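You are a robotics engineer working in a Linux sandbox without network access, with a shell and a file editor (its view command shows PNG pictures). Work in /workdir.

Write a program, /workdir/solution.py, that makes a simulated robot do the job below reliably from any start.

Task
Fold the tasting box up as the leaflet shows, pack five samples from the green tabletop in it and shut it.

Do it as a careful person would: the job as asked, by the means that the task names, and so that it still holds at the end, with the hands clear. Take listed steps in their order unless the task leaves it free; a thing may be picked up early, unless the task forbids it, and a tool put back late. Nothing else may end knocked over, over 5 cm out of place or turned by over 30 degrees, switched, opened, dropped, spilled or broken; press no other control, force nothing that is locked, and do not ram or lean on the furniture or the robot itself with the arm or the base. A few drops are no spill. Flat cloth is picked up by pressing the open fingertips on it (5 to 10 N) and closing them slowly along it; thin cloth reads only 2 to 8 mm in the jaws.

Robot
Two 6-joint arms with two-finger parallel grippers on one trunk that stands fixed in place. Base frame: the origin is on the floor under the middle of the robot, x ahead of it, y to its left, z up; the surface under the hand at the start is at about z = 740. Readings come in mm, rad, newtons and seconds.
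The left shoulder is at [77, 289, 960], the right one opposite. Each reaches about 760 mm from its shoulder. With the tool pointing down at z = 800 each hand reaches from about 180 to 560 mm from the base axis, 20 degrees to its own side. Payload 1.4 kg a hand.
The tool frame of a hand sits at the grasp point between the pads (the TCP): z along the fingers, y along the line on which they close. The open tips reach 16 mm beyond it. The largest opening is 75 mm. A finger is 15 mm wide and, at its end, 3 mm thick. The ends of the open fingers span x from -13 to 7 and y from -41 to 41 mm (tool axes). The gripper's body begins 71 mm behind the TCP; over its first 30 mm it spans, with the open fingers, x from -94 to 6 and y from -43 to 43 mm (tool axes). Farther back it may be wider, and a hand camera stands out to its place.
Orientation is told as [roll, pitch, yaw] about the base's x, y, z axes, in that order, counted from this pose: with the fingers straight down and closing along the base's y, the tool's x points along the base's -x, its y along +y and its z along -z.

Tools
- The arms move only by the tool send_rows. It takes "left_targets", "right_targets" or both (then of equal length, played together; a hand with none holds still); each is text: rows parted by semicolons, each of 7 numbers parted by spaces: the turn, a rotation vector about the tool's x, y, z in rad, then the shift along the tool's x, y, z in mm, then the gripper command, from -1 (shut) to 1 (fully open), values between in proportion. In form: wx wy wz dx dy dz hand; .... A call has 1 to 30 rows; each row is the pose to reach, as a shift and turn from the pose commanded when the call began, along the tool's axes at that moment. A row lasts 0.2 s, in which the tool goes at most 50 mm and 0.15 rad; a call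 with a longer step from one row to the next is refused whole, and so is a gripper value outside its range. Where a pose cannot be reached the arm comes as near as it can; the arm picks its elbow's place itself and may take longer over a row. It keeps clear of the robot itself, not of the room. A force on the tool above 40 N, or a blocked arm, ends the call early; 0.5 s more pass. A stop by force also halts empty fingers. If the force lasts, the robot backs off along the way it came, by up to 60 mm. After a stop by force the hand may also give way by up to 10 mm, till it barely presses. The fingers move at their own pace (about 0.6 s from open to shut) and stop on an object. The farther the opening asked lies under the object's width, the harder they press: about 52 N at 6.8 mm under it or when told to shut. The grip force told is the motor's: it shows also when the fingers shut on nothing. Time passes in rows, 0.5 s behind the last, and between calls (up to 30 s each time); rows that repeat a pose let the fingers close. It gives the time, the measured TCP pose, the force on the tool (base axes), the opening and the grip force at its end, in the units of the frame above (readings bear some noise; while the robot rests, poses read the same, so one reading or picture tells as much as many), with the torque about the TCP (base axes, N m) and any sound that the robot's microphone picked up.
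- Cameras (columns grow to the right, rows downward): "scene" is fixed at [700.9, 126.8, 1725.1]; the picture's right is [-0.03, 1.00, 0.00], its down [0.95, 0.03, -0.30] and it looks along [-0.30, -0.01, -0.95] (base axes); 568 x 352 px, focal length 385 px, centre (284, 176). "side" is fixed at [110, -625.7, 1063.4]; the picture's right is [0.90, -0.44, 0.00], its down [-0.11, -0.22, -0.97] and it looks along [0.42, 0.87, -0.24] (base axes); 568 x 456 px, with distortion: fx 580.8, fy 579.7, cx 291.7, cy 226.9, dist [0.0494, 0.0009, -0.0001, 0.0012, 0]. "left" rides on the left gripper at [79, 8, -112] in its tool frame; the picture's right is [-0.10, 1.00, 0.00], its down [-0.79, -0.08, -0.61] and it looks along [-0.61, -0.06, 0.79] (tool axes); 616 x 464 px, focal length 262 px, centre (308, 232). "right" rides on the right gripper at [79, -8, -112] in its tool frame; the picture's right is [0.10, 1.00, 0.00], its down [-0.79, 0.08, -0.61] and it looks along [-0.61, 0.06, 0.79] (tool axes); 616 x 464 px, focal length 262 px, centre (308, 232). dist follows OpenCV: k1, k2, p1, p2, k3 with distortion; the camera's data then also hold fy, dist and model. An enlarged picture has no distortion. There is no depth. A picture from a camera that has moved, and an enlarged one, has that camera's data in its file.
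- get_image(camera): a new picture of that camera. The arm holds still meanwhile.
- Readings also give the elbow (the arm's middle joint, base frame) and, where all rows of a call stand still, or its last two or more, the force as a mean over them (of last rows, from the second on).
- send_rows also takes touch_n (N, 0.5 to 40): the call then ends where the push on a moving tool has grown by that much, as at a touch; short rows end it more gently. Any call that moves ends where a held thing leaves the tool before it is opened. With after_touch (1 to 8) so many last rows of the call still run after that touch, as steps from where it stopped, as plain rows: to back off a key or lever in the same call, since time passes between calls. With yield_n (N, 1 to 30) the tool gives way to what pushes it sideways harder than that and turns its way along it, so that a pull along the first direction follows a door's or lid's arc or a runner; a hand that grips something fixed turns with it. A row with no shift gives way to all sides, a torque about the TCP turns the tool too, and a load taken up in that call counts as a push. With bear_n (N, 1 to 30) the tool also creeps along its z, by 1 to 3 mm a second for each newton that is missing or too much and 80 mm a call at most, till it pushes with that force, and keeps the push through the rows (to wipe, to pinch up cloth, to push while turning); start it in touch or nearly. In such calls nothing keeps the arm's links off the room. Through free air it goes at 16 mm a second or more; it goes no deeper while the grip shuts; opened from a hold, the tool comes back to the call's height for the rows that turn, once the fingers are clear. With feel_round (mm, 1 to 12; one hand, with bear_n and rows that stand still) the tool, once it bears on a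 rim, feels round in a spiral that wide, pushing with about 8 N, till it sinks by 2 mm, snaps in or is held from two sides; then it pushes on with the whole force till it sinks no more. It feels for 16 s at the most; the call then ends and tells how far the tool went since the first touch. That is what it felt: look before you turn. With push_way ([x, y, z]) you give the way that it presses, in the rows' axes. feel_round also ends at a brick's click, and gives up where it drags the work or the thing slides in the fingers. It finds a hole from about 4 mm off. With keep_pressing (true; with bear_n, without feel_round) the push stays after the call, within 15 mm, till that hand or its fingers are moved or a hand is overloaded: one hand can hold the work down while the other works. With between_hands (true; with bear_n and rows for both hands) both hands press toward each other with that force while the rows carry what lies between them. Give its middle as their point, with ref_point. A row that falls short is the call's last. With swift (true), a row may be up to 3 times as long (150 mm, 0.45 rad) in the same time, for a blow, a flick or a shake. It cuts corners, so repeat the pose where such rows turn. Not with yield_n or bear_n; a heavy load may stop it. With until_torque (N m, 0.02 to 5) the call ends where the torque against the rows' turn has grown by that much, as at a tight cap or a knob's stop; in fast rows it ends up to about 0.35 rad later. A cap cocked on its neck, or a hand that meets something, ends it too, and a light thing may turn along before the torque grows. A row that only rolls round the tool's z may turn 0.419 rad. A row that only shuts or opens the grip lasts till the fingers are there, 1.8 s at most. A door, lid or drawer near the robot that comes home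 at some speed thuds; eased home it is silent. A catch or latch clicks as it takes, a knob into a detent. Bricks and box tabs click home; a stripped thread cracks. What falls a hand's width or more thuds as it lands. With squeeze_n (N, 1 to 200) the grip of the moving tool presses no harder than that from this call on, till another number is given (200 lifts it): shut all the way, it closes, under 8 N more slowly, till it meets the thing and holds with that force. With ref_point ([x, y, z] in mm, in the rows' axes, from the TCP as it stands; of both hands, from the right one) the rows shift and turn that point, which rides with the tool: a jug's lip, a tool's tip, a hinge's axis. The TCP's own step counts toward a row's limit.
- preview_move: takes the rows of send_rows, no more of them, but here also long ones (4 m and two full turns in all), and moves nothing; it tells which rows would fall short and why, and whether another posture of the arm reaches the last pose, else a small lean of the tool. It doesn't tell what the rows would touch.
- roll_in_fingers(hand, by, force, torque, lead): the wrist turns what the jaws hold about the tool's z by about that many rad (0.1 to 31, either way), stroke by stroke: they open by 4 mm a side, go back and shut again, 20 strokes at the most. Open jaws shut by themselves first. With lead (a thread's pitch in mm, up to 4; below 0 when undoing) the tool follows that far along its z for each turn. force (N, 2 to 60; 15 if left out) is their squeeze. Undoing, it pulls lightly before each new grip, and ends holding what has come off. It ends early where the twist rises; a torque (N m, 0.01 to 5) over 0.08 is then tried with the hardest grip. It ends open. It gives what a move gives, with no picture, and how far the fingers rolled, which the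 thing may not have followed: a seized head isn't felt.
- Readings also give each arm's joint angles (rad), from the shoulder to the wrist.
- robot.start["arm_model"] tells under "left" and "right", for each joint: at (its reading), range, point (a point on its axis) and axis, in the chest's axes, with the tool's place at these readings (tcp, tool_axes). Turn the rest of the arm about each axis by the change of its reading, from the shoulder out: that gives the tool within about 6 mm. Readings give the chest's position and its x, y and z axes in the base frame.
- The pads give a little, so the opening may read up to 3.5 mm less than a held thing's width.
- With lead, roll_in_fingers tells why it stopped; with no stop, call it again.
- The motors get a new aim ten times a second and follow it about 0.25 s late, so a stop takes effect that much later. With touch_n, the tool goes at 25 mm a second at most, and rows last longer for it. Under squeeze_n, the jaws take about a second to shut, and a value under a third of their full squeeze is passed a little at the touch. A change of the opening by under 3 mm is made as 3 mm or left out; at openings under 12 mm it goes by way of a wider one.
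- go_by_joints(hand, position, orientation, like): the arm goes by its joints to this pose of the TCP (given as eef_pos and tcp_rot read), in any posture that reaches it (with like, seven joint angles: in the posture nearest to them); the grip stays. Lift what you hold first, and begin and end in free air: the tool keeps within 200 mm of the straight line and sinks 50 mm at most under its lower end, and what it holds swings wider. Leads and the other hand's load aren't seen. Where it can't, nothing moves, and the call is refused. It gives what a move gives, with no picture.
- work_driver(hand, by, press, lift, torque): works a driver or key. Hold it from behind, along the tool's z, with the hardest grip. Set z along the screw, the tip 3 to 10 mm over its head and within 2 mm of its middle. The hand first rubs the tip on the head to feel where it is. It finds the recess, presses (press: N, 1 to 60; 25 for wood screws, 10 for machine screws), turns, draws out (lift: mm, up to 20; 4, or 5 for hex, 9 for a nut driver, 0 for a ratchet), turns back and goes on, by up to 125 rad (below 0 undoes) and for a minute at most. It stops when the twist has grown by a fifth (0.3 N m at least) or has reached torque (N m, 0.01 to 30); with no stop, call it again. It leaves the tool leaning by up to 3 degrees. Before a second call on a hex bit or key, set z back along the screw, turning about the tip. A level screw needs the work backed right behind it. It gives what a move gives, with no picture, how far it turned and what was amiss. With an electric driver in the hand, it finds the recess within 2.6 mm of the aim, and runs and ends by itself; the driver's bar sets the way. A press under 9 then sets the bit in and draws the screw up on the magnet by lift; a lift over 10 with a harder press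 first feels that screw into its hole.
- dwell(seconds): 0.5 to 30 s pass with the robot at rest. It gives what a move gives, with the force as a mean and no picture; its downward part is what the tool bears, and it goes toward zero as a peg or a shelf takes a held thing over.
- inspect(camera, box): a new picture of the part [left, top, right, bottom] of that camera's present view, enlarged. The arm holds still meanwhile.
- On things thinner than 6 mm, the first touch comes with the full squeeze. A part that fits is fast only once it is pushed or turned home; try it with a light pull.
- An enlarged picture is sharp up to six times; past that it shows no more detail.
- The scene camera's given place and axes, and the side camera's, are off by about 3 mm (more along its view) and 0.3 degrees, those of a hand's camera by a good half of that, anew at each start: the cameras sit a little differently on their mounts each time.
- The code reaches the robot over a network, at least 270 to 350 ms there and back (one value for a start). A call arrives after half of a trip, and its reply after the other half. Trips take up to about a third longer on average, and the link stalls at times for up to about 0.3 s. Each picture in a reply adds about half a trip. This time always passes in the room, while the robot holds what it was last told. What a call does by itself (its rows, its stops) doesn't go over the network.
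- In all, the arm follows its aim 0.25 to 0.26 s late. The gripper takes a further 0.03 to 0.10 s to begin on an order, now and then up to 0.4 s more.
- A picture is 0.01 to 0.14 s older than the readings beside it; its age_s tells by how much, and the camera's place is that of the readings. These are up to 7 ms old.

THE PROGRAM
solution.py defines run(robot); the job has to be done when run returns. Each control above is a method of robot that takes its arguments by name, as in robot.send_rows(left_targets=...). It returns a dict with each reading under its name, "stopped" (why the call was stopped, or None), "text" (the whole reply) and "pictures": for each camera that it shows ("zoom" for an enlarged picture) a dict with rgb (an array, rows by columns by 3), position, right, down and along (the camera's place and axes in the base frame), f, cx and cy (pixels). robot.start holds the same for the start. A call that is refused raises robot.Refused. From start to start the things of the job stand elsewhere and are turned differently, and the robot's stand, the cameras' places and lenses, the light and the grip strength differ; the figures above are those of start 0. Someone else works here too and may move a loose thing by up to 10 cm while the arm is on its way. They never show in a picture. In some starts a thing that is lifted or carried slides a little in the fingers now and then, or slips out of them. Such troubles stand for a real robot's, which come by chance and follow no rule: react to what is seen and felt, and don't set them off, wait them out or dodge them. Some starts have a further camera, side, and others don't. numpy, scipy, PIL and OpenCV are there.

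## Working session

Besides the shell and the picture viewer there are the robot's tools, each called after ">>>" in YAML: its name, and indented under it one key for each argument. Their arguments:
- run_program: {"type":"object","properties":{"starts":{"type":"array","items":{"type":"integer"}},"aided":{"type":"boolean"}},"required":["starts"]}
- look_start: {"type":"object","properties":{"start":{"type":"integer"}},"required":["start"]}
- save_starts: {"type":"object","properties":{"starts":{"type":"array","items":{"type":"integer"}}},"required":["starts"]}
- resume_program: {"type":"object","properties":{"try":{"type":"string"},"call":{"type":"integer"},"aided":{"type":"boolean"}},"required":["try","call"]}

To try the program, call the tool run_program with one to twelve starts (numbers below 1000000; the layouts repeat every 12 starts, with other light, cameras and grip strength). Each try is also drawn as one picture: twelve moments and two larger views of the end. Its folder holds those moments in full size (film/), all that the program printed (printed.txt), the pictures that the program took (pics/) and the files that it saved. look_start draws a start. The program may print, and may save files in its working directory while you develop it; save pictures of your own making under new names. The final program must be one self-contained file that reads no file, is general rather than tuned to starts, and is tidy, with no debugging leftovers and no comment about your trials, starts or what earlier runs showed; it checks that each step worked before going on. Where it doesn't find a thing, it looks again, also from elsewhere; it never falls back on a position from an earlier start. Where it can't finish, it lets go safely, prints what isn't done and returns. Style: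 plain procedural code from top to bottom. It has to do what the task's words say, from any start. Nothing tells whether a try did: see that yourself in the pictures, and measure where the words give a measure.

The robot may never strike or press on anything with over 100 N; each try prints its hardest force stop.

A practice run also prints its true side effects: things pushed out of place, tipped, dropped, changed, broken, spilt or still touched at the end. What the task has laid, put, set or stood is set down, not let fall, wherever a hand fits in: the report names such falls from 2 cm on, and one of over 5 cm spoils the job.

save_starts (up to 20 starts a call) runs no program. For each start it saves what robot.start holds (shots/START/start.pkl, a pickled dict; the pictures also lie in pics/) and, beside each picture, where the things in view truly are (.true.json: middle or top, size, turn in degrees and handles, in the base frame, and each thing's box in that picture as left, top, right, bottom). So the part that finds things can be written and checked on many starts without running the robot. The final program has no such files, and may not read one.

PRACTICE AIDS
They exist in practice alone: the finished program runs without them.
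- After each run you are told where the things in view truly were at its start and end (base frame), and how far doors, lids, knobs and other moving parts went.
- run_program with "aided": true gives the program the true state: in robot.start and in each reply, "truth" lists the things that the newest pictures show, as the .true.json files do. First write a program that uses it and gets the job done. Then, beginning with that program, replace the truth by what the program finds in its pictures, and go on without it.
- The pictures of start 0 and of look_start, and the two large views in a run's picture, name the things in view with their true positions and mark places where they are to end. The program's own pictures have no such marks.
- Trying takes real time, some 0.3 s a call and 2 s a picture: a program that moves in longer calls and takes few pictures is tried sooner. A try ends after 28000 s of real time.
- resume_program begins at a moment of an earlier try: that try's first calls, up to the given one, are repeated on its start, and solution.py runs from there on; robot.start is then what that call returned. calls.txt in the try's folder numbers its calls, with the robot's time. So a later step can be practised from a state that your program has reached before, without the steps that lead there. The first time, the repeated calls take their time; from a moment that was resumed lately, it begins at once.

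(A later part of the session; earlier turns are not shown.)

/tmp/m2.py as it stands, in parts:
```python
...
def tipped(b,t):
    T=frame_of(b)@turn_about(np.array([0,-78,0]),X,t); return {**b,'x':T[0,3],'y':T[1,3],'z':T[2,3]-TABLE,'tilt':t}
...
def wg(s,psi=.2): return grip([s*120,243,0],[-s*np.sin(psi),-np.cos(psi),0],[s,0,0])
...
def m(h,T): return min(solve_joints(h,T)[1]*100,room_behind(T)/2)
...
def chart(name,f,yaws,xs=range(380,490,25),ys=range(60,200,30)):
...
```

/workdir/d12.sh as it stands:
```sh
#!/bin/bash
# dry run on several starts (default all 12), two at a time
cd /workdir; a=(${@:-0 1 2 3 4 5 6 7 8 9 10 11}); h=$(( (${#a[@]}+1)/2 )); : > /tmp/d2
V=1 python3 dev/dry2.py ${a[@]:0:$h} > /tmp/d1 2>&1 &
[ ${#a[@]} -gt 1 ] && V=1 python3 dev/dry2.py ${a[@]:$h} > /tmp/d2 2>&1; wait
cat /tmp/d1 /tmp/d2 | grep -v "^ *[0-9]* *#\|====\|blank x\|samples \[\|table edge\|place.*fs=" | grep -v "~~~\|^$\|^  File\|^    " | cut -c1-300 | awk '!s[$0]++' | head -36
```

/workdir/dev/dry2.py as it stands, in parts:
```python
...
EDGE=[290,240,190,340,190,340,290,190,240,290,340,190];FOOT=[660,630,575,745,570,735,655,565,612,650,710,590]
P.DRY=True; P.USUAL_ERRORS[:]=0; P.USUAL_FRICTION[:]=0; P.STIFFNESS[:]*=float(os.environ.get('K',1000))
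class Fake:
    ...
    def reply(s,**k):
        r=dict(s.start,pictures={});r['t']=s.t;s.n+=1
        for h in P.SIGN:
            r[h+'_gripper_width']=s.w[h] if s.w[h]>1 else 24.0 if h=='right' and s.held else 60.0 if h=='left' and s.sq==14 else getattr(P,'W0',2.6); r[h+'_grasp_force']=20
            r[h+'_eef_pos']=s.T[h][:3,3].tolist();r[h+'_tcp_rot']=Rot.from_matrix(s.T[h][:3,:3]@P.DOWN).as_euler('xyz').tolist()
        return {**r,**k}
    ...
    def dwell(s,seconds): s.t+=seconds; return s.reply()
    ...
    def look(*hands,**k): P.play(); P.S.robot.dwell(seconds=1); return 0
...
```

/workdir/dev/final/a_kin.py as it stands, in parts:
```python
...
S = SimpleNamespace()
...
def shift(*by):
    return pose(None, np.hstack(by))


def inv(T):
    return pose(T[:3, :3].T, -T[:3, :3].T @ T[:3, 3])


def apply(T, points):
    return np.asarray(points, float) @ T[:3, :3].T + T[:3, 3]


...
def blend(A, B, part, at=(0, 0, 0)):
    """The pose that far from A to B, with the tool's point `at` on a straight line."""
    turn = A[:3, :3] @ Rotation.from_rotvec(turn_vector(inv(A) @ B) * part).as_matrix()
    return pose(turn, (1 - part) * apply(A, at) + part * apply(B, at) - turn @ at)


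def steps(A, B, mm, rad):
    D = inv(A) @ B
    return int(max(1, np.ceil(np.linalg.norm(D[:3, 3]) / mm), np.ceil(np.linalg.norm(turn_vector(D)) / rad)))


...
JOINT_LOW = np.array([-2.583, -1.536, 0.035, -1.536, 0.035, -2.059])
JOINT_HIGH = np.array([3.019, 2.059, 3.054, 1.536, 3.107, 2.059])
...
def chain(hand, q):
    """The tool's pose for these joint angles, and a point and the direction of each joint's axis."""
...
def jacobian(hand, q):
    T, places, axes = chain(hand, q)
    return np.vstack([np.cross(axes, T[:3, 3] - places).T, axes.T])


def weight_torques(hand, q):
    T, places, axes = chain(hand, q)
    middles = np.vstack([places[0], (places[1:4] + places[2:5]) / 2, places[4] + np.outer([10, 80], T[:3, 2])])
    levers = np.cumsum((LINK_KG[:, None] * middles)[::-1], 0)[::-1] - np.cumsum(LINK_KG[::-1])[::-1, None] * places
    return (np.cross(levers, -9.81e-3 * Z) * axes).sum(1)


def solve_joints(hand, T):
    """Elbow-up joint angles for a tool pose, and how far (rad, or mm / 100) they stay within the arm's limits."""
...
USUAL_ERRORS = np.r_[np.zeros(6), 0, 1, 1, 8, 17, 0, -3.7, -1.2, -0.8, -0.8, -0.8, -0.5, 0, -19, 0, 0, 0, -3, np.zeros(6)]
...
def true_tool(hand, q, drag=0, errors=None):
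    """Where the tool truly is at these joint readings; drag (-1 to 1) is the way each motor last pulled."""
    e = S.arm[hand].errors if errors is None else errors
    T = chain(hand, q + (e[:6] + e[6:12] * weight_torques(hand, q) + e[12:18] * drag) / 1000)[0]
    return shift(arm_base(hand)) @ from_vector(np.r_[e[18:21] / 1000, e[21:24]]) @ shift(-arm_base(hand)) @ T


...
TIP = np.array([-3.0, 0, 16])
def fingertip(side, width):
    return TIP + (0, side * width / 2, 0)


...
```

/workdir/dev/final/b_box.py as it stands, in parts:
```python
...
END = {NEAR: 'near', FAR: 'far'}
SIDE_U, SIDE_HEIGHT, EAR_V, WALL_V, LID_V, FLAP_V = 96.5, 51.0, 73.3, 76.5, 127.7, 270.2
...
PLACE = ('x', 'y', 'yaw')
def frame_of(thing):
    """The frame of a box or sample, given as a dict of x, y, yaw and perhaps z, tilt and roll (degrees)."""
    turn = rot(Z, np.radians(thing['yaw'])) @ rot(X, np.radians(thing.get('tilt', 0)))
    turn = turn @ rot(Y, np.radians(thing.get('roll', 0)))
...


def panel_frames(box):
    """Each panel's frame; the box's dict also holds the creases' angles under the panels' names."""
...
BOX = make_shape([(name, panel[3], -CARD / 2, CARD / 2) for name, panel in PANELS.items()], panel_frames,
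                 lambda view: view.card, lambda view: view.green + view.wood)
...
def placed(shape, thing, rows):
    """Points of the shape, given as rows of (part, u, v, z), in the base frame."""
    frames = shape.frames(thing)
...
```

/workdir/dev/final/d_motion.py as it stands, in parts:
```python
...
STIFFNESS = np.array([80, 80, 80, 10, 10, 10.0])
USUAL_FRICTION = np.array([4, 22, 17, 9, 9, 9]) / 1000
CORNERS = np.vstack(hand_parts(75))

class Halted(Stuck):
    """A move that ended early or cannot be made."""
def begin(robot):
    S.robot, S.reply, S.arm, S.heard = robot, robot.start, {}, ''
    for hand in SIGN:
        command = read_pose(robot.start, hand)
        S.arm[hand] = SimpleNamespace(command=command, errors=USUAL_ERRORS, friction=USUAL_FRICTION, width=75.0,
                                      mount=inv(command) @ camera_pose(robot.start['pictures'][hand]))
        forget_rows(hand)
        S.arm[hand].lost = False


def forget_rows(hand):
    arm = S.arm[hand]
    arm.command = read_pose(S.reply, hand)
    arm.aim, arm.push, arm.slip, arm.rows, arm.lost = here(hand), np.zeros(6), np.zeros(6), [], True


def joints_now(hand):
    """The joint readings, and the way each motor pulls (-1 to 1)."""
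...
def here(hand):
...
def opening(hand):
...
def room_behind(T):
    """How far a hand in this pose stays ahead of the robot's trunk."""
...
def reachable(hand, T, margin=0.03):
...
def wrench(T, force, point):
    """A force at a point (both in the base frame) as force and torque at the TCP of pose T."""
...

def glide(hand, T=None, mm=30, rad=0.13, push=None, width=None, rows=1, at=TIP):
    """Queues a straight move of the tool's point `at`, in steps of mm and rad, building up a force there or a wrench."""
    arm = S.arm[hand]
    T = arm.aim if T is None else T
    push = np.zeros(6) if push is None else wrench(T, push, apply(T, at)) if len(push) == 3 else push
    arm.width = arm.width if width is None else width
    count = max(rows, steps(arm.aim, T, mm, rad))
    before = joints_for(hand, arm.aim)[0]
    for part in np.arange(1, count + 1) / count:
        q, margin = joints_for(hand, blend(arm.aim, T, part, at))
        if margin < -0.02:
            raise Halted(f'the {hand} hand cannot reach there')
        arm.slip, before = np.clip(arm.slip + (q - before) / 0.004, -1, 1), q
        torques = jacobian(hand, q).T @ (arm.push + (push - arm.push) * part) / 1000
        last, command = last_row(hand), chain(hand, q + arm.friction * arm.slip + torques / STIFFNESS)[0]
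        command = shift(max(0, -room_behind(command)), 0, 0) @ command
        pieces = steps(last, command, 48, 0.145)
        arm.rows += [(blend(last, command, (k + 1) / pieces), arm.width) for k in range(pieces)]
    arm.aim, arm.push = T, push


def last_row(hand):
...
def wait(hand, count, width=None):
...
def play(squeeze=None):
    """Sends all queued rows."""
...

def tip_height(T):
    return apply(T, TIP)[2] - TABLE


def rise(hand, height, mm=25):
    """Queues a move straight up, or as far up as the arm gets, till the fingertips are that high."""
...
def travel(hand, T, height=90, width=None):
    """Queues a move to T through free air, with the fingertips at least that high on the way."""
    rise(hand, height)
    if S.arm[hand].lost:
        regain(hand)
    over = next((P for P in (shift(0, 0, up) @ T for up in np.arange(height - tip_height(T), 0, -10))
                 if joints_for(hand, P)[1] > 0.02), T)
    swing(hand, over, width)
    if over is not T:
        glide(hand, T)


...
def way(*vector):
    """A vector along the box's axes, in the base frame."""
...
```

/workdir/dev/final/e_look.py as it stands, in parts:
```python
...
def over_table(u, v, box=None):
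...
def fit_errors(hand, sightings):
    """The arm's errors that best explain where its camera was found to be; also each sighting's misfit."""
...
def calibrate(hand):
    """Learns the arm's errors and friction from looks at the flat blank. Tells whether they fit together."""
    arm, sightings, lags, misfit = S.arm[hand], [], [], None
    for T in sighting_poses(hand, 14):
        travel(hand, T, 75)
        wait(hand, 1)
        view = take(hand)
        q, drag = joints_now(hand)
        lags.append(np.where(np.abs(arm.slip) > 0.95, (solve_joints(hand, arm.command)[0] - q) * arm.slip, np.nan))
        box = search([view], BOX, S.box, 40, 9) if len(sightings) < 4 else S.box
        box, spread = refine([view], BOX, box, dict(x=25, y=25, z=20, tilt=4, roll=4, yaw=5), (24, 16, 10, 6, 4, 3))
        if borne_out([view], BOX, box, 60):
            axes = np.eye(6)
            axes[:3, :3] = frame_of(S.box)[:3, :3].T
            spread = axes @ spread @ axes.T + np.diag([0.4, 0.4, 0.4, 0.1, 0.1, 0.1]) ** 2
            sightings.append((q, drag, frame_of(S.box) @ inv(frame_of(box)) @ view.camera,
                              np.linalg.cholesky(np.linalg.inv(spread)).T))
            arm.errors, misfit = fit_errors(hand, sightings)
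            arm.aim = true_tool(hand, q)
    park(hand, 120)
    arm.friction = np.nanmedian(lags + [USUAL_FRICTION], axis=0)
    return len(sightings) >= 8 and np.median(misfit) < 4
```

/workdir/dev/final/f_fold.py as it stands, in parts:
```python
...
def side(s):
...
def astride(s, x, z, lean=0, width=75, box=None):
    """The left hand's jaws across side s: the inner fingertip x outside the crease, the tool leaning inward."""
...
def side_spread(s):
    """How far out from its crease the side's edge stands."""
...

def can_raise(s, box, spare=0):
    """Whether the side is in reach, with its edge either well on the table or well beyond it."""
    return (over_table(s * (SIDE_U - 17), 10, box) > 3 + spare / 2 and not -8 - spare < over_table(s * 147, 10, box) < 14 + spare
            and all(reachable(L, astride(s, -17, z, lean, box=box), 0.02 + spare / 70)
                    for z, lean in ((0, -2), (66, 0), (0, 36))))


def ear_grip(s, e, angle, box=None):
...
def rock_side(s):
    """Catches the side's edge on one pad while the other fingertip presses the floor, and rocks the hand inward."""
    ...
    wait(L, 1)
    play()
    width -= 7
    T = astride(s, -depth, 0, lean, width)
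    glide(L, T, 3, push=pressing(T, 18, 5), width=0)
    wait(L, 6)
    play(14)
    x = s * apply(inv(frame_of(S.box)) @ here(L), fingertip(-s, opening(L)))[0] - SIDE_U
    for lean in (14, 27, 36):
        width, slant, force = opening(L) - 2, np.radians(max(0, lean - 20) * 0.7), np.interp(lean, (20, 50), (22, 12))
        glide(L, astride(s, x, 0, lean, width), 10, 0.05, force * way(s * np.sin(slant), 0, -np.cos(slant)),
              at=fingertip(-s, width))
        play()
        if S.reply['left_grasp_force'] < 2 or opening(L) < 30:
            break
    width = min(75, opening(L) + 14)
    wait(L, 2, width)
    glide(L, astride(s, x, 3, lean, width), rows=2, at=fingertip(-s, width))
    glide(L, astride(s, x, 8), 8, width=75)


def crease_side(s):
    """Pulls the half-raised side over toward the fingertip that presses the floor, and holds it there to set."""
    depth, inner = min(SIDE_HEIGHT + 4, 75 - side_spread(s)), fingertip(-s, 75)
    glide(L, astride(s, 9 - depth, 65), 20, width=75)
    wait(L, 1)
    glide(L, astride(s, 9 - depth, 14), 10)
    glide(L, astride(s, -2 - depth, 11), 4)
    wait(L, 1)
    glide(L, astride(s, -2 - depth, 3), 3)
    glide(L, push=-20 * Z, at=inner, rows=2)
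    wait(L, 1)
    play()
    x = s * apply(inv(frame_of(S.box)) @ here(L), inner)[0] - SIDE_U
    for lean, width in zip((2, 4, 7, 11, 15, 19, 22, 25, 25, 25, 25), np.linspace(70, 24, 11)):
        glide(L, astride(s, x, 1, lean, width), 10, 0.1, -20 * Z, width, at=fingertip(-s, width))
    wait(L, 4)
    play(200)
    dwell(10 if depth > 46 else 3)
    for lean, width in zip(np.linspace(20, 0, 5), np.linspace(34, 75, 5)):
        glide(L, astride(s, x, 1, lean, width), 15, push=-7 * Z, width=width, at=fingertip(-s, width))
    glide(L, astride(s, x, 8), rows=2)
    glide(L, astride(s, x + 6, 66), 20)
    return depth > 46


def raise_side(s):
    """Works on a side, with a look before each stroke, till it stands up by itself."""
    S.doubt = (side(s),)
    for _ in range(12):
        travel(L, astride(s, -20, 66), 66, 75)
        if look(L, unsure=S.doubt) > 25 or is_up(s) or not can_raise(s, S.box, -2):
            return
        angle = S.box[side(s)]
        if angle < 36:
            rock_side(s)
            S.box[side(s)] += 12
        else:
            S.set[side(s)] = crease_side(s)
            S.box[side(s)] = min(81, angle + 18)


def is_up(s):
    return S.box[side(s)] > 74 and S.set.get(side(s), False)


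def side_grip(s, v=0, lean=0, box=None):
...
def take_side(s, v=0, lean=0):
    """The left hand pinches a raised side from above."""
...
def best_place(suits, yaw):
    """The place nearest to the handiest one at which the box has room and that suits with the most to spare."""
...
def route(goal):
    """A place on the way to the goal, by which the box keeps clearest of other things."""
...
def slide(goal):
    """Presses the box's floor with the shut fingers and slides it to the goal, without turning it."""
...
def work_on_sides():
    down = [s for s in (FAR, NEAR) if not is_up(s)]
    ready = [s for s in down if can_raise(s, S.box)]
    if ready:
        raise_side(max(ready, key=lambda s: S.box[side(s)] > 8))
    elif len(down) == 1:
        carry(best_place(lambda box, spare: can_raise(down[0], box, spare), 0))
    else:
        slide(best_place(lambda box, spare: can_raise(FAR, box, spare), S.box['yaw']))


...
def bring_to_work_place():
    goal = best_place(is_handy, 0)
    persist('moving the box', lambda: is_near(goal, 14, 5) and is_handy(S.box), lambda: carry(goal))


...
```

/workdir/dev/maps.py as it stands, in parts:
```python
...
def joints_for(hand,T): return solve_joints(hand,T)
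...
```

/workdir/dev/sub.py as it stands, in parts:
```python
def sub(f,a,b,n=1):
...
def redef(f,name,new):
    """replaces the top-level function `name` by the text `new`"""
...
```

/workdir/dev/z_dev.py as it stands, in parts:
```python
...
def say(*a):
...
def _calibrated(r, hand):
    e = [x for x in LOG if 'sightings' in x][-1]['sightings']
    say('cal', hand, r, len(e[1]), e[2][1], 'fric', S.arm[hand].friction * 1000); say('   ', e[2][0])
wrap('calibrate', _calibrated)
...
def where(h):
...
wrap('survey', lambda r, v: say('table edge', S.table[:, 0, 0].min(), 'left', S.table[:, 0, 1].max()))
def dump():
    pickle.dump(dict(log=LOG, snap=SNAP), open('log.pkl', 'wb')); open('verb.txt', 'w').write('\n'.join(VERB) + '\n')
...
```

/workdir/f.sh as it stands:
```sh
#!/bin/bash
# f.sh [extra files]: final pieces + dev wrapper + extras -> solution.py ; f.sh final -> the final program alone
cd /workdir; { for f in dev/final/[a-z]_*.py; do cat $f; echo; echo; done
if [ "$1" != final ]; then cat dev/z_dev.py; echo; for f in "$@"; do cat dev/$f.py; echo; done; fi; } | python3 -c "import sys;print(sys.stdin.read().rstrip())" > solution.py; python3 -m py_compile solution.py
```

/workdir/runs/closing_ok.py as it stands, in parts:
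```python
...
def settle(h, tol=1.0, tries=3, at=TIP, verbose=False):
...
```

```bash
cd /workdir; cat > /tmp/e1.py <<'E'
exec(open('/workdir/dev/sub.py').read())
sub('d','''USUAL_FRICTION = np.array([4, 22, 17, 9, 9, 9]) / 1000
''','''FRICTION = np.array([5, 7.3, 7.2, 9, 9.3, 10.8]) / 1000
FRICTION_PER_LOAD, SAG_PER_LOAD = 0.11, np.array([0, 0, 0.05, 0.02, 0, 0])
''')
sub('d','''errors=USUAL_ERRORS, friction=USUAL_FRICTION, width=75.0,''','''errors=USUAL_ERRORS, width=75.0,''')
sub('d','''    arm.aim, arm.push, arm.slip, arm.rows, arm.lost = here(hand), np.zeros(6), np.zeros(6), [], True
''','''    arm.aim, arm.joints, arm.rows, arm.lost = here(hand), joints_now(hand)[0], [], True
    arm.push, arm.slip, arm.trim = np.zeros(6), np.zeros(6), np.zeros(3)
''')
redef('d','glide','''
def glide(hand, T=None, mm=30, rad=0.13, push=None, width=None, rows=1, at=TIP):
    """Queues a straight move of the tool's point `at`, in steps of mm and rad, building up a force there or a wrench."""
    arm = S.arm[hand]
    T = arm.aim if T is None else T
    push = np.zeros(6) if push is None else wrench(T, push, apply(T, at)) if len(push) == 3 else push
    arm.width = arm.width if width is None else width
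    count = max(rows, steps(arm.aim, T, mm, rad))
    for part in np.arange(1, count + 1) / count:
        q, margin = joints_for(hand, shift(arm.trim) @ blend(arm.aim, T, part, at))
        if margin < -0.02:
            raise Halted(f'the {hand} hand cannot reach there')
        arm.slip, arm.joints = np.clip(arm.slip + (q - arm.joints) / 0.004, -1, 1), q
        torques, weight = jacobian(hand, q).T @ (arm.push + (push - arm.push) * part) / 1000, weight_torques(hand, q)
        friction = FRICTION + FRICTION_PER_LOAD * np.abs(weight - torques) / STIFFNESS - arm.errors[12:18] / 1000
        command = chain(hand, q + friction * arm.slip + (torques - SAG_PER_LOAD * weight) / STIFFNESS)[0]
        last, command = last_row(hand), shift(max(0, -room_behind(command)), 0, 0) @ command
        pieces = steps(last, command, 48, 0.145)
        arm.rows += [(blend(last, command, (k + 1) / pieces), arm.width) for k in range(pieces)]
    arm.aim, arm.push = T, push
''')
sub('d','''def tip_height(T):''','''def settle(hand):
    """In free air: trims the commands till the readings show the fingertips at their aim."""
    arm = S.arm[hand]
    for _ in range(4):
        wait(hand, 2)
        play()
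        miss = apply(arm.aim, TIP) - apply(here(hand), TIP)
        if np.linalg.norm(miss) < 2.5 or joints_for(hand, shift(arm.trim + miss) @ arm.aim)[1] < 0.01:
            return
        arm.trim = arm.trim + 0.7 * miss
        glide(hand)


def tip_height(T):''')
sub('d','''    rise(hand, height)
    if S.arm[hand].lost:
''','''    rise(hand, height)
    S.arm[hand].trim = np.zeros(3)
    if S.arm[hand].lost:
''')
sub('e','''    arm, sightings, lags, misfit = S.arm[hand], [], [], None
''','''    arm, sightings, misfit = S.arm[hand], [], None
''')
sub('e','''        lags.append(np.where(np.abs(arm.slip) > 0.95, (solve_joints(hand, arm.command)[0] - q) * arm.slip, np.nan))
''','')
sub('e','''            arm.errors, misfit = fit_errors(hand, sightings)
            arm.aim = true_tool(hand, q)
''','''            arm.errors, misfit = fit_errors(hand, sightings)
            arm.aim = true_tool(hand, arm.joints)
''')
sub('e','''    arm.friction = np.nanmedian(lags + [USUAL_FRICTION], axis=0)
''','')
sub('e',"Learns the arm's errors and friction from","Learns the arm's errors from")
sub('/workdir/dev/z_dev.py',", 'fric', S.arm[hand].friction * 1000)",")")
sub('/workdir/dev/dry2.py',"P.USUAL_FRICTION[:]=0","P.FRICTION[:]=0")
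# sides
redef('f','can_raise','''
def can_raise(s, box, spare=0):
    """Whether the side is in reach, with its crease on the table and its edge well on the table or well beyond it."""
    return (over_table(s * SIDE_U, 10, box) > spare - 4 and not -8 - spare < over_table(s * 147, 10, box) < 14 + spare
            and all(reachable(L, astride(s, -17, z, lean, box=box), 0.02 + spare / 70)
                    for z, lean in ((0, -2), (66, 0), (0, 27))))
''')
sub('f','''    for lean in (14, 27, 36):
        width, slant, force = opening(L) - 2, np.radians(max(0, lean - 20) * 0.7), np.interp(lean, (20, 50), (22, 12))
        glide(L, astride(s, x, 0, lean, width), 10, 0.05, force * way(s * np.sin(slant), 0, -np.cos(slant)),
              at=fingertip(-s, width))
        play()
        if S.reply['left_grasp_force'] < 2 or opening(L) < 30:
            break
    width = min(75, opening(L) + 14)
    wait(L, 2, width)
    glide(L, astride(s, x, 3, lean, width), rows=2, at=fingertip(-s, width))
''','''    for lean in [lean for lean in (10, 19, 27, 35) if reachable(L, astride(s, x, 0, lean, 50), 0)]:
        width, slant, force = opening(L) - 2, np.radians(max(0, lean - 20) * 0.7), np.interp(lean, (20, 50), (19, 11))
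        glide(L, astride(s, x, 0, lean, width), 10, 0.028, force * way(s * np.sin(slant), 0, -np.cos(slant)),
              at=fingertip(-s, width))
        play()
        if S.reply['left_grasp_force'] < 2 or opening(L) < 30:
            break
    glide(L, push=-6 * Z, at=fingertip(-s, width))
    width = min(75, opening(L) + 14)
    glide(L, astride(s, x, 3, lean, width), rows=3, width=width, at=fingertip(-s, width))
''')
redef('f','crease_side','''
def crease_side(s):
    """Pulls the half-raised side over toward the fingertip that presses the floor, and holds it there to set."""
    depth, inner = min(SIDE_HEIGHT - 5, 75 - side_spread(s)), fingertip(-s, 75)
    glide(L, astride(s, 9 - depth, 65), 20, width=75)
    wait(L, 1)
    glide(L, astride(s, 9 - depth, 14), 10)
    glide(L, astride(s, -2 - depth, 11), 4)
    wait(L, 1)
    glide(L, astride(s, -2 - depth, 3), 3)
    glide(L, push=-16 * Z, at=inner, rows=2)
    wait(L, 1)
    play()
    x = s * apply(inv(frame_of(S.box)) @ here(L), inner)[0] - SIDE_U
    widths = np.linspace(70, np.clip(-x / 1.33 - 6, 22, 30), 11)
    for lean, width in zip((2, 4, 7, 11, 15, 19, 22, 25, 25, 25, 25), widths):
        glide(L, astride(s, x, 1, lean, width), 10, 0.1, -16 * Z, width, 2, fingertip(-s, width))
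    wait(L, 3)
    play(200)
    dwell(10)
    for lean, width in zip(np.linspace(20, 0, 5), np.linspace(widths[-1] + 9, 75, 5)):
        glide(L, astride(s, x, 1, lean, width), 15, push=-5 * Z, width=width, at=fingertip(-s, width))
    glide(L, astride(s, x, 8), rows=2)
    glide(L, astride(s, x + 6, 66), 20)
''')
sub('f','''        if angle < 36:
            rock_side(s)
            S.box[side(s)] += 12
        else:
            S.set[side(s)] = crease_side(s)
            S.box[side(s)] = min(81, angle + 18)
''','''        if angle < 42:
            rock_side(s)
            S.box[side(s)] += 12
        else:
            crease_side(s)
            S.set[side(s)], S.box[side(s)] = True, 80
''')
sub('f','return S.box[side(s)] > 74 and','return S.box[side(s)] > 73 and')
sub('f','''        carry(best_place(lambda box, spare: can_raise(down[0], box, spare), 0))
''','''        move_box(best_place(lambda box, spare: can_raise(down[0], box, spare), 0))
''')
redef('f','carry','''
def carry(goal, s):
    """Moves the box to the goal by a raised side."""
    S.doubt, via = (), route(goal)
    take_side(s)
    for box in (S.box, via, goal):
        glide(L, shift(0, 0, 4) @ side_grip(s, box=box), 15, 0.06)
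    glide(L, side_grip(s, box=goal), 4)
    wait(L, 2)
    wait(L, 3, 40)
    rise(L, 75)
    S.box.update({key: goal[key] for key in PLACE})
    look(L)


def move_box(goal):
    """Carries the box by the raised side that is best in reach, or else slides it."""
    def spare(s):
        return min(joints_for(L, shift(0, 0, up) @ side_grip(s, box=box))[1] for box in (S.box, goal) for up in (0, 55))

    sides = [s for s in END if is_up(s) and spare(s) > 0.03]
    if sides:
        carry(goal, max(sides, key=spare))
    else:
        slide({**goal, 'yaw': S.box['yaw']})
''')
sub('f','lambda: carry(goal))','lambda: move_box(goal))')
E
python3 /tmp/e1.py; ./f.sh; ./d12.sh
```

```text
reached END rs#4 tei#82 ff#116 wall 8
== start 0 time 375 calls 131 pics 3 cpu 8 {('fold_front', 'hands'): (19, 125)}
reached END rs#4 tei#87 ff#116 wall 8
== start 1 time 374 calls 131 pics 3 cpu 8 {('fold_front', 'hands'): (19, 125)}
 107 place ns=80 x=395 y=170 yaw=0 room 27
== start 2 time 374 calls 131 pics 3 cpu 8 {('fold_front', 'hands'): (19, 125)}
reached END rs#4 tei#83 ff#117 wall 8
== start 3 time 379 calls 133 pics 3 cpu 8 {('fold_front', 'hands'): (19, 127)}
  98 place ns=80 x=395 y=200 yaw=0 room 34
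reached END rs#4 tei#87 ff#116 wall 7
== start 4 time 377 calls 131 pics 3 cpu 7 {('fold_front', 'hands'): (19, 125)}
reached END rs#4 tei#92 ff#126 wall 8
== start 5 time 402 calls 142 pics 3 cpu 8 {('fold_front', 'hands'): (19, 136)}
   5 place x=395 y=160 yaw=20 room 135
reached END rs#4 tei#86 ff#115 wall 9
== start 6 time 374 calls 130 pics 3 cpu 9 {('fold_front', 'hands'): (19, 124)}
 105 place ns=80 x=395 y=210 yaw=0 room 31
== start 7 time 377 calls 131 pics 3 cpu 8 {('turn_ears_in', 'right leaflet'): (6, 88), ('fold_front', 'hands'): (19, 125)}
raising the sides: the left hand cannot reach there; looking again
STUCK in raise_sides raising the sides rs#4
== start 8 time 225 calls 115 pics 3 cpu 6 {}
 221 STUCK raising the sides
== start 9 time 374 calls 131 pics 3 cpu 8 {('fold_front', 'hands'): (19, 125)}
 107 place ns=80 x=395 y=160 yaw=0 room 81
== start 10 time 399 calls 142 pics 3 cpu 8 {('fold_front', 'hands'): (19, 136)}
   5 place x=395 y=160 yaw=6 room 33
== start 11 time 374 calls 131 pics 3 cpu 8 {('raise_sides', 'left leaflet'): (6, 6), ('fold_front', 'hands'): (19, 125)}
```

```bash
cd /workdir; python3 - <<'E'
exec(open('/workdir/dev/sub.py').read())
sub('/workdir/dev/z_dev.py',"def dump():","""_glide = glide
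def glide(hand, T=None, *a, **k):
    try: return _glide(hand, T, *a, **k)
    except Halted:
        import sys
        f = sys._getframe(1); A = S.arm[hand].aim if T is None else T
        say('UNREACHABLE', hand, f.f_code.co_name, f.f_lineno, f.f_back.f_code.co_name, f.f_back.f_lineno, apply(A, TIP).round(), joints_for(hand, A)); raise
def dump():""")
E
./f.sh; ./d12.sh 8 | head -5; grep -n "astride(s, x + 6, 66)\|astride(s, x, 8)" solution.py
```

```text
raising the sides: the left hand cannot reach there; looking again
STUCK in raise_sides raising the sides rs#4
== start 8 time 225 calls 115 pics 3 cpu 6 {}
  79 UNREACHABLE left crease_side 1059 raise_side 1081 [400.  51. 749.] (array([ 0.6,  1.5,  0.2,  1.8,  1.4, -1.1]), np.float64(-0.2205543462780617))
  89 UNREACHABLE left crease_side 1059 raise_side 1081 [400.  51. 749.] (array([ 0.6,  1.5,  0.2,  1.8,  1.4, -1.1]), np.float64(-0.2205546156340248))
1041:    glide(L, astride(s, x, 8), 8, width=75)
1065:    glide(L, astride(s, x, 8), rows=2)
1066:    glide(L, astride(s, x + 6, 66), 20)
```

```bash
cd /workdir; python3 - <<'E'
exec(open('/workdir/dev/sub.py').read())
sub('f','''            and all(reachable(L, astride(s, -17, z, lean, box=box), 0.02 + spare / 70)
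                    for z, lean in ((0, -2), (66, 0), (0, 27))))''','''            and all(reachable(L, astride(s, *stance, box), 0.02 + spare / 70)
                    for stance in ((-17, 0, -2, 75), (-17, 66, 0, 75), (-17, 0, 27, 50), (-48, 0, 25, 24))))''')
E
./f.sh; ./d12.sh | grep -v "^reached\|place"; grep -h place /tmp/d1 /tmp/d2 | cut -c1-80 | head -30
```

```text
== start 0 time 375 calls 131 pics 3 cpu 8 {('fold_front', 'hands'): (19, 125)}
== start 1 time 374 calls 131 pics 3 cpu 8 {('fold_front', 'hands'): (19, 125)}
== start 2 time 374 calls 131 pics 3 cpu 7 {('fold_front', 'hands'): (19, 125)}
== start 3 time 379 calls 133 pics 3 cpu 8 {('fold_front', 'hands'): (19, 127)}
== start 4 time 377 calls 131 pics 3 cpu 7 {('fold_front', 'hands'): (19, 125)}
== start 5 time 402 calls 142 pics 3 cpu 8 {('fold_front', 'hands'): (19, 136)}
== start 6 time 374 calls 130 pics 3 cpu 8 {('fold_front', 'hands'): (19, 124)}
== start 7 time 377 calls 131 pics 3 cpu 8 {('turn_ears_in', 'right leaflet'): (6, 88), ('fold_front', 'hands'): (19, 125)}
== start 8 time 398 calls 141 pics 3 cpu 9 {('fold_front', 'hands'): (19, 135)}
== start 9 time 374 calls 131 pics 3 cpu 8 {('fold_front', 'hands'): (19, 125)}
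== start 10 time 399 calls 142 pics 3 cpu 8 {('fold_front', 'hands'): (19, 136)}
== start 11 time 374 calls 131 pics 3 cpu 8 {('raise_sides', 'left leaflet'): (6, 6), ('fold_front', 'hands'): (19, 125)}
 210 place ns=80 fs=80 x=395 y=160 yaw=0 room 40
 107 place ns=80 x=395 y=170 yaw=0 room 27
 219 place ns=80 fs=80 x=395 y=170 yaw=0 room 27
 107 place fs=80 x=395 y=160 yaw=0 room 46
 219 place ns=80 fs=80 x=395 y=160 yaw=0 room 46
  98 place ns=80 x=395 y=200 yaw=0 room 34
 210 place ns=80 fs=80 x=425 y=200 yaw=0 room 34
 108 place fs=80 x=395 y=160 yaw=0 room 42
 222 place ns=80 fs=80 x=395 y=160 yaw=0 room 42
   5 place x=395 y=160 yaw=20 room 135
 122 place fs=80 x=440 y=160 yaw=0 room 133
 235 place ns=80 fs=80 x=425 y=160 yaw=0 room 133
 105 place ns=80 x=395 y=210 yaw=0 room 31
 217 place ns=80 fs=80 x=395 y=210 yaw=0 room 31
 108 place fs=80 x=395 y=160 yaw=0 room 38
 222 place ns=80 fs=80 x=395 y=160 yaw=0 room 38
   5 place x=395 y=160 yaw=-5 room 70
 120 place fs=80 x=375 y=160 yaw=0 room 83
 233 place ns=80 fs=80 x=395 y=160 yaw=0 room 84
 107 place ns=80 x=395 y=160 yaw=0 room 81
 219 place ns=80 fs=80 x=395 y=160 yaw=0 room 81
   5 place x=395 y=160 yaw=6 room 33
 119 place fs=80 x=445 y=160 yaw=0 room 27
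 232 place ns=80 fs=80 x=425 y=170 yaw=0 room 35
 208 place ns=80 fs=80 x=395 y=170 yaw=0 room 30
```

```bash
cd /workdir; cut -c1-220 runs/045_start0/printed.txt | head -40; echo; cut -c1-200 runs/044_start0/printed.txt | grep -v state | head -14
```

```text
restored at 683.1 699.3
ready: l[-8 56 43] err[-11   3   3] F[ 0  4 10] w64 r[  2 -74  61] err[ 2 -4 -1] F[-6 -3  3] w0 | lf=91 top=88 back=87 front=89 inner=92 nbe=89 lid=77 fbe=89 nw=89 ([428.0, 56.0, 741.0], 2.0, 0)
   state {'back': 86.7, 'lid': 76.8, 'flap': 90.8, 'far wing': 89.3, 'near wing': 88.8} ['back', 'lid', 'flap', 'near wing']
v-65: l[-8 57 38] err[-11   4  -1] F[1 3 7] w64 r[  1 -64  64] err[1 1 2] F[-7 -8  4] w0 | top=88 lf=92 back=87 front=89 inner=92 nbe=89 lid=84 fbe=89 nw=89 ([428.0, 58.0, 741.0], 2.0, 0)
   state {'back': 86.7, 'lid': 84.0, 'flap': 92.2, 'far wing': 89.3, 'near wing': 88.7} ['back', 'lid', 'flap', 'near wing']
l86: l[-9 59 29] err[-11   5  -7] F[-6  2  8] w64 r[ -2 -51  69] err[-2 14  7] F[-6 -2  2] w0 | back=88 top=88 inner=92 front=89 lf=85 nbe=90 lid=95 fbe=90 nw=88 ([428.0, 60.0, 741.0], 1.0, 0)
   state {'back': 87.8, 'lid': 94.5, 'flap': 85.0, 'far wing': 89.3, 'near wing': 88.5} ['back', 'lid', 'flap', 'near wing']
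out: l[-9 59 29] err[-11   5  -7] F[-4  2  8] w64 r[  5 -39  90] err[5 9 5] F[-8 -3  0] w0 | back=88 nbe=89 top=88 lid=95 inner=92 lf=85 front=89 fbe=90 nw=88 ([428.0, 60.0, 741.0], 1.0, 0)
   state {'back': 87.8, 'lid': 94.6, 'flap': 85.0, 'far wing': 89.3, 'near wing': 88.5} ['back', 'lid', 'flap', 'near wing']
down: l[-8 59 28] err[-10   4  -4] F[-6  2  7] w64 r[-15 -61  46] err[-15 -13  -8] F[ 1 -1 16] w0 | top=89 back=88 inner=92 front=90 lf=83 nbe=90 lid=95 fbe=90 nw=88 ([428.0, 60.0, 741.0], 1.0, 0)
   state {'back': 87.8, 'lid': 95.0, 'flap': 83.2, 'far wing': 89.3, 'near wing': 88.5} ['back', 'lid', 'flap', 'near wing']
left off: l[-10  92  78] err[-1 -2  1] F[ 6 -1 -2] w64 r[-15 -62  46] err[-15 -14  -8] F[ 0 -1 16] w0 | top=89 inner=92 front=90 lf=83 back=88 lid=95 nbe=90 nw=88 ns=90 ([428.0, 60.0, 741.0], 1.0, 0)
   state {'back': 87.8, 'lid': 95.0, 'flap': 83.2, 'far wing': 89.3, 'near wing': 88.5} ['back', 'lid', 'flap', 'near wing']
off: l[-14  93  78] err[-5 -1  1] F[ 5 -1 -3] w64 r[  1 -51 117] err[ 1 -3 -3] F[-2 -2 -3] w0 | back=88 top=89 nbe=90 inner=92 front=90 lid=95 lf=83 fbe=90 nw=88 ([428.0, 60.0, 741.0], 1.0, 0)
   state {'back': 87.8, 'lid': 94.9, 'flap': 83.2, 'far wing': 89.3, 'near wing': 88.5} ['back', 'lid', 'flap', 'near wing']
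later: l[-14  94  79] err[-5  0  1] F[ 4 -1 -2] w64 | back=88 top=89 nbe=90 lid=95 inner=92 front=90 lf=83 fbe=90 nw=88 ([428.0, 60.0, 741.0], 1.0, 0)
   state {'back': 87.8, 'lid': 94.9, 'flap': 83.2, 'far wing': 89.3, 'near wing': 88.5} ['back', 'lid', 'flap', 'near wing']

restored at 638.0 638.4
ready: l[ -7 180  48] err[-10  -1   2] F[0 0 3] w64 r[  0 -82  25] err[ 0 -2  0] F[-6 -3  4] w0 | front=90 inner=98 top=81 lid=10 nfe=90 ffe=90 nw=90 back=40 lf=49 ([429.0, 73.0, 741.0], 0.0, 0)
l35: l[-9 63 71] err[-12  -3   0] F[0 3 5] w64 r[  1 -81  26] err[ 1 -1  1] F[-5 -3  3] w0 | front=90 inner=98 top=81 lid=38 back=90 nfe=90 ffe=90 nbe=90 nw=90 ([429.0, 73.0, 741.0], 0.0, 0)
l55: l[-7 57 56] err[-10   1  -2] F[4 4 2] w64 r[  1 -81  26] err[ 1 -1  1] F[-5 -3  4] w0 | front=90 inner=98 top=81 back=90 lid=55 nfe=90 nbe=90 ffe=90 fbe=90 ([429.0, 71.0, 741.0], 0.0, 0)
f100: l[-7 58 52] err[-9  2 -6] F[3 3 2] w64 r[ -3 -60 101] err[-3 -6 -8] F[-7 -9  3] w0 | lf=92 back=88 top=81 lid=63 nbe=90 inner=98 front=90 fbe=90 nfe=90 ([429.0, 71.0, 741.0], 0.0, 0)
l73: l[-6 61 45] err[-9  6 -1] F[-2  5  2] w64 r[  3 -62  74] err[3 0 7] F[ 2 -6  5] w0 | lf=90 top=81 back=86 inner=98 front=90 lid=77 nbe=89 nfe=90 fbe=89 ([429.0, 74.0, 741.0], 0.0, 0)
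l82: l[-7 61 43] err[-9  7  4] F[-5  8 13] w64 r[  3 -61  74] err[3 0 7] F[ 1 -5  5] w0 | lf=90 top=81 back=86 inner=98 front=90 lid=77 nbe=89 nfe=90 fbe=89 ([429.0, 74.0, 741.0], 0.0, 0)
out: l[-7 59 43] err[-9  4  4] F[-5  4 12] w64 r[  2 -46  97] err[2 6 7] F[-9 -4  0] w0 | back=89 lf=94 top=81 lid=74 nbe=90 inner=98 front=90 fbe=90 nw=89 ([429.0, 74.0, 741.0], 0.0, 0)
down: l[-7 59 43] err[-9  4 10] F[-5  7 13] w64 r[  8 -32  86] err[ 8 20 32] F[-2  0 19] w0 | back=88 lf=93 lid=74 top=84 nbe=90 inner=95 front=89 fbe=90 nw=89 ([429.0, 74.0, 741.0], 0.0, 0)
left off: l[-11  92  78] err[-2 -1  0] F[ 4 -1 -3] w64 r[  7 -28  84] err[ 7 24 30] F[-2  1 18] w0 | lf=90 lid=78 top=88 back=86 inner=92 front=89 nbe=89 ffe=90 fw=89 ([430.0, 73.0, 741.0], 0.0, 0)
off: l[-13  93  78] err[-4  0  0] F[ 4 -2 -3] w64 r[ -3 -66 121] err[-3  4  1] F[-1  1 -4] w0 | lf=90 back=86 top=88 nbe=89 lid=77 inner=92 front=89 fbe=89 nfe=90 ([426.0, 59.0, 741.0], 1.0, 0)
later: l[-13  94  79] err[-4  0  1] F[ 4  0 -3] w64 | lf=90 back=86 top=88 nbe=89 lid=77 inner=92 front=89 fbe=89 nfe=90 ([426.0, 59.0, 741.0], 1.0, 0)
```

```bash
cd /workdir; grep -h -A2 "def trail\|^trail" dev/*.py | head; grep -A5 "^def tool" dev/move2.py; cat > /tmp/m3.py <<'E'
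__name__='x'; exec(open('/tmp/m2.py').read())
def boxroom(b):
    p=placed(BOX,b,BOX.rim[::5]); return (p[:,0]-np.interp(p[:,2],(800,830),(100,150))).min()/2
def W(s,t):
    def f(b):
        B={**tipped(b,t),'back':43,'lid':11,'near side':90,'far side':90}
        return m(R,frame_of(B)@H),min(boxroom(B),*(m(L,shift(0,0,up)@panel_frames({**B,END[s]+' wing':a})[END[s]+' wing']@wg(s)@shift(-o,0,-d)) for a,d,o,up in ((0,45,0,0),(0,45,0,90),(0,0,0,0),(40,0,0,0),(77,0,0,0),(115,0,0,0),(154,0,0,0),(88,20,32,0),(88,20,32,70))))
    return f
if 1:
    xs=range(390,480,20); ys=range(70,210,30)
    for t in (4,12,20): chart('near wing t%d'%t,W(-1,t),(30,45,60,75,90),xs,ys)
    chart('far wing t10',W(1,10),(15,30,45,60,75),xs,ys)
E
python3 /tmp/m3.py
```

```text
def trail(w): return np.array([-3, -w / 2, 16.0])

def carry(h, s, target, yaw=-90, lift=4):
def tool(p, yaw=0, lean=(0, 0), at=TIP):
    """In the box's frame: the tool point `at` on p, turned by yaw, the top leaning by (u, v) degrees."""
    a = np.radians(np.array(lean, float))
    R = Rot.from_rotvec([-a[1], a[0], 0]).as_matrix() @ rot([0, 0, 1], np.radians(yaw)) @ DOWN
    return S.box @ pose(R, p) @ pose(p=-np.array(at, float))

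== near wing t4 x 390 410 430 450 470 yaws 30 45 60 75 90
  70 -42  -32  -22  -12   -2  | -54  -44  -34  -24  -14  | -53  -43  -33  -23  -13  | -39  -29  -19   -9    0  | -25  -23  -21  -20  -20  |
 100 -42  -32  -22  -12   -2  | -54  -44  -34  -24  -14  | -53  -43  -33  -23  -13  | -39  -29  -19   -9    0  | -18   -9   -6   -4  -20r |
 130 -42  -32  -22  -12  -11  | -54  -44  -34  -24  -14  | -53  -43  -33  -23  -13  | -39  -29  -19   -9    0  | -18   -8    0r -17r -34r |
 160 -42  -34  -36  -38  -38  | -54  -44  -34  -24  -14  | -53  -43  -33  -23  -13  | -39  -29  -19   -9   -5r | -18   -8  -16r -33r -49r |
 190 -75  -99  -90  -77  -69  | -54  -44  -34  -24  -14  | -53  -43  -33  -23  -13  | -39  -29  -19   -9  -21r | -18  -17r -33r -49r -66r |
== near wing t12 x 390 410 430 450 470 yaws 30 45 60 75 90
  70 -31  -21  -11   -1    8  | -39  -29  -19   -9    0  | -34  -24  -14   -4    5  | -19   -9   -4   -2   -2  | -52  -49  -47  -44  -42  |
 100 -31  -21  -11   -1    8  | -39  -29  -19   -9    0  | -34  -24  -14   -4    5  | -19   -9    0    4    0r | -36  -37  -40  -46  -52r |
 130 -31  -21  -11   -1    4  | -39  -29  -19   -9    0  | -34  -24  -14   -4    5  | -19   -9    0    3r -13r | -21  -20  -30r -47r -65r |
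 160 -31  -21  -11   -7  -13  | -39  -29  -19   -9    0  | -34  -24  -14   -4    5  | -19   -9    0  -10r -28r | -13  -28r -45r -62r -79r |
 190 -31  -25  -30  -33  -35  | -39  -29  -19   -9    0  | -34  -24  -14   -4    4r | -19   -9  -10r -26r -43r | -28r -45r -61r -78r -95r |
== near wing t20 x 390 410 430 450 470 yaws 30 45 60 75 90
  70 -22  -12   -9  -12  -18  | -25  -15  -15  -22  -40  | -17  -22  -33  -40  -39  | -45  -54  -52  -49  -47  | -55  -54  -60  -66  -73r |
 100 -22  -12   -5   -8  -12  | -25  -15   -9  -13  -20  | -17  -13  -18  -26  -41  | -28  -28  -42  -40  -38  | -57  -55  -53  -66r -84r |
 130 -22  -12   -3   -5   -8  | -25  -15   -5   -8  -13  | -17   -7  -11  -16  -24  | -20  -19  -22  -39  -40  | -60  -57  -60r -78r -96r |
 160 -22  -12   -2   -3   -6  | -25  -15   -5   -5   -9  | -17   -7   -7  -10  -16  | -15  -14  -16r -33r -51r | -40r -57r -74r -92r -99r |
 190 -22  -12   -2   -8  -13  | -25  -15   -5   -3   -6  | -17   -7   -4   -7  -11  | -12  -14r -31r -48r -65r | -56r -73r -90r -99r -99r |
== far wing t10 x 390 410 430 450 470 yaws 15 30 45 60 75
  70 -51  -49  -63  -80  -97  | -13  -20  -32  -43  -41  |  10   10    8    6    2  |  18   25   25   23   20  |  14   24   28   27   17  |
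 100 -54  -52  -68  -85  -99  | -20  -29  -48  -46  -43  |   5    4    2    0   -3  |  17   20   21   22   20  |  14   24   28   23    5r |
 130 -56  -59  -75  -92  -99  | -29  -42  -50  -48  -45  |   0   -2   -4   -7  -11  |  12   15   16   17   17  |  14   22   26    9   -7r |
 160 -57  -67  -83  -99  -99  | -41  -55  -52  -50  -53  |  -7   -8  -11  -15  -21  |   7    9   11   11   11  |  13   18   11   -5r -22r |
 190 -60  -76  -92  -99  -99  | -59  -56  -54  -51  -64  | -14  -16  -20  -25  -39  |   2    4    5    5    5  |   9   10   -5r -21r -38r |
```

```bash
cd /workdir; cat > /tmp/m4.py <<'E'
exec(open('/tmp/m3.py').read().replace('if 1:','if 0:'))
def d(h,T):
    q,mm=solve_joints(h,T); k=np.argmin(np.minimum(q-JOINT_LOW,JOINT_HIGH-q)); return '%3d(j%d)/%3d'%(mm*100,k+1,room_behind(T))
for x,y,yaw,t in ((450,115,75,12),(440,130,45,20),(430,130,30,20),(440,130,60,20),(430,160,40,26),(420,160,20,26)):
    B={**tipped(dict(x=x,y=y,yaw=yaw),t),'back':43,'lid':11}
    print(x,y,yaw,t,'R',d(R,frame_of(B)@H),'box %d'%(2*boxroom(B)),*[d(L,shift(0,0,up)@panel_frames({**B,'near wing':a})['near wing']@wg(-1)@shift(-o,0,-dd)) for a,dd,o,up in ((0,45,0,0),(0,45,0,90),(0,0,0,0),(40,0,0,0),(77,0,0,0),(115,0,0,0),(154,0,0,0),(88,20,32,0),(88,20,32,70))])
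E
python3 /tmp/m4.py
```

```text
450 115 75 12 R  10(j3)/287 box 109  42(j4)/ 21   6(j4)/ 21  61(j4)/ 41  49(j4)/ 63  51(j4)/ 55  65(j4)/ 58  67(j6)/ 57  41(j4)/ 81  11(j4)/ 81
440 130 45 20 R  99(j5)/188 box 107  43(j4)/  0   8(j4)/  0  62(j4)/ 14  47(j4)/ 76  37(j4)/ 93  35(j4)/ 88  42(j4)/ 88  23(j4)/110  -7(j4)/110
430 130 30 20 R 124(j3)/128 box 101  30(j6)/ -4   9(j4)/ -4  26(j6)/  9  51(j4)/ 49  39(j4)/101  31(j4)/ 95  33(j4)/ 98  26(j4)/117  -3(j4)/117
440 130 60 20 R  46(j2)/243 box 115  35(j4)/ 15   0(j4)/ 15  54(j4)/ 30  38(j4)/ 89  32(j4)/ 83  37(j4)/ 85  52(j4)/ 81  19(j4)/107 -13(j4)/107
430 160 40 26 R 106(j5)/166 box 105  27(j4)/  8  -7(j4)/  8  46(j4)/ 20  32(j4)/ 76  21(j4)/114  16(j4)/104  21(j4)/105   6(j4)/129 -26(j4)/129
420 160 20 26 R 114(j3)/ 94 box 104 -11(j6)/ 11 -11(j6)/ 11 -13(j6)/ 22  36(j4)/ 47  25(j4)/108  15(j4)/116  12(j4)/116  12(j4)/127 -17(j4)/127
```

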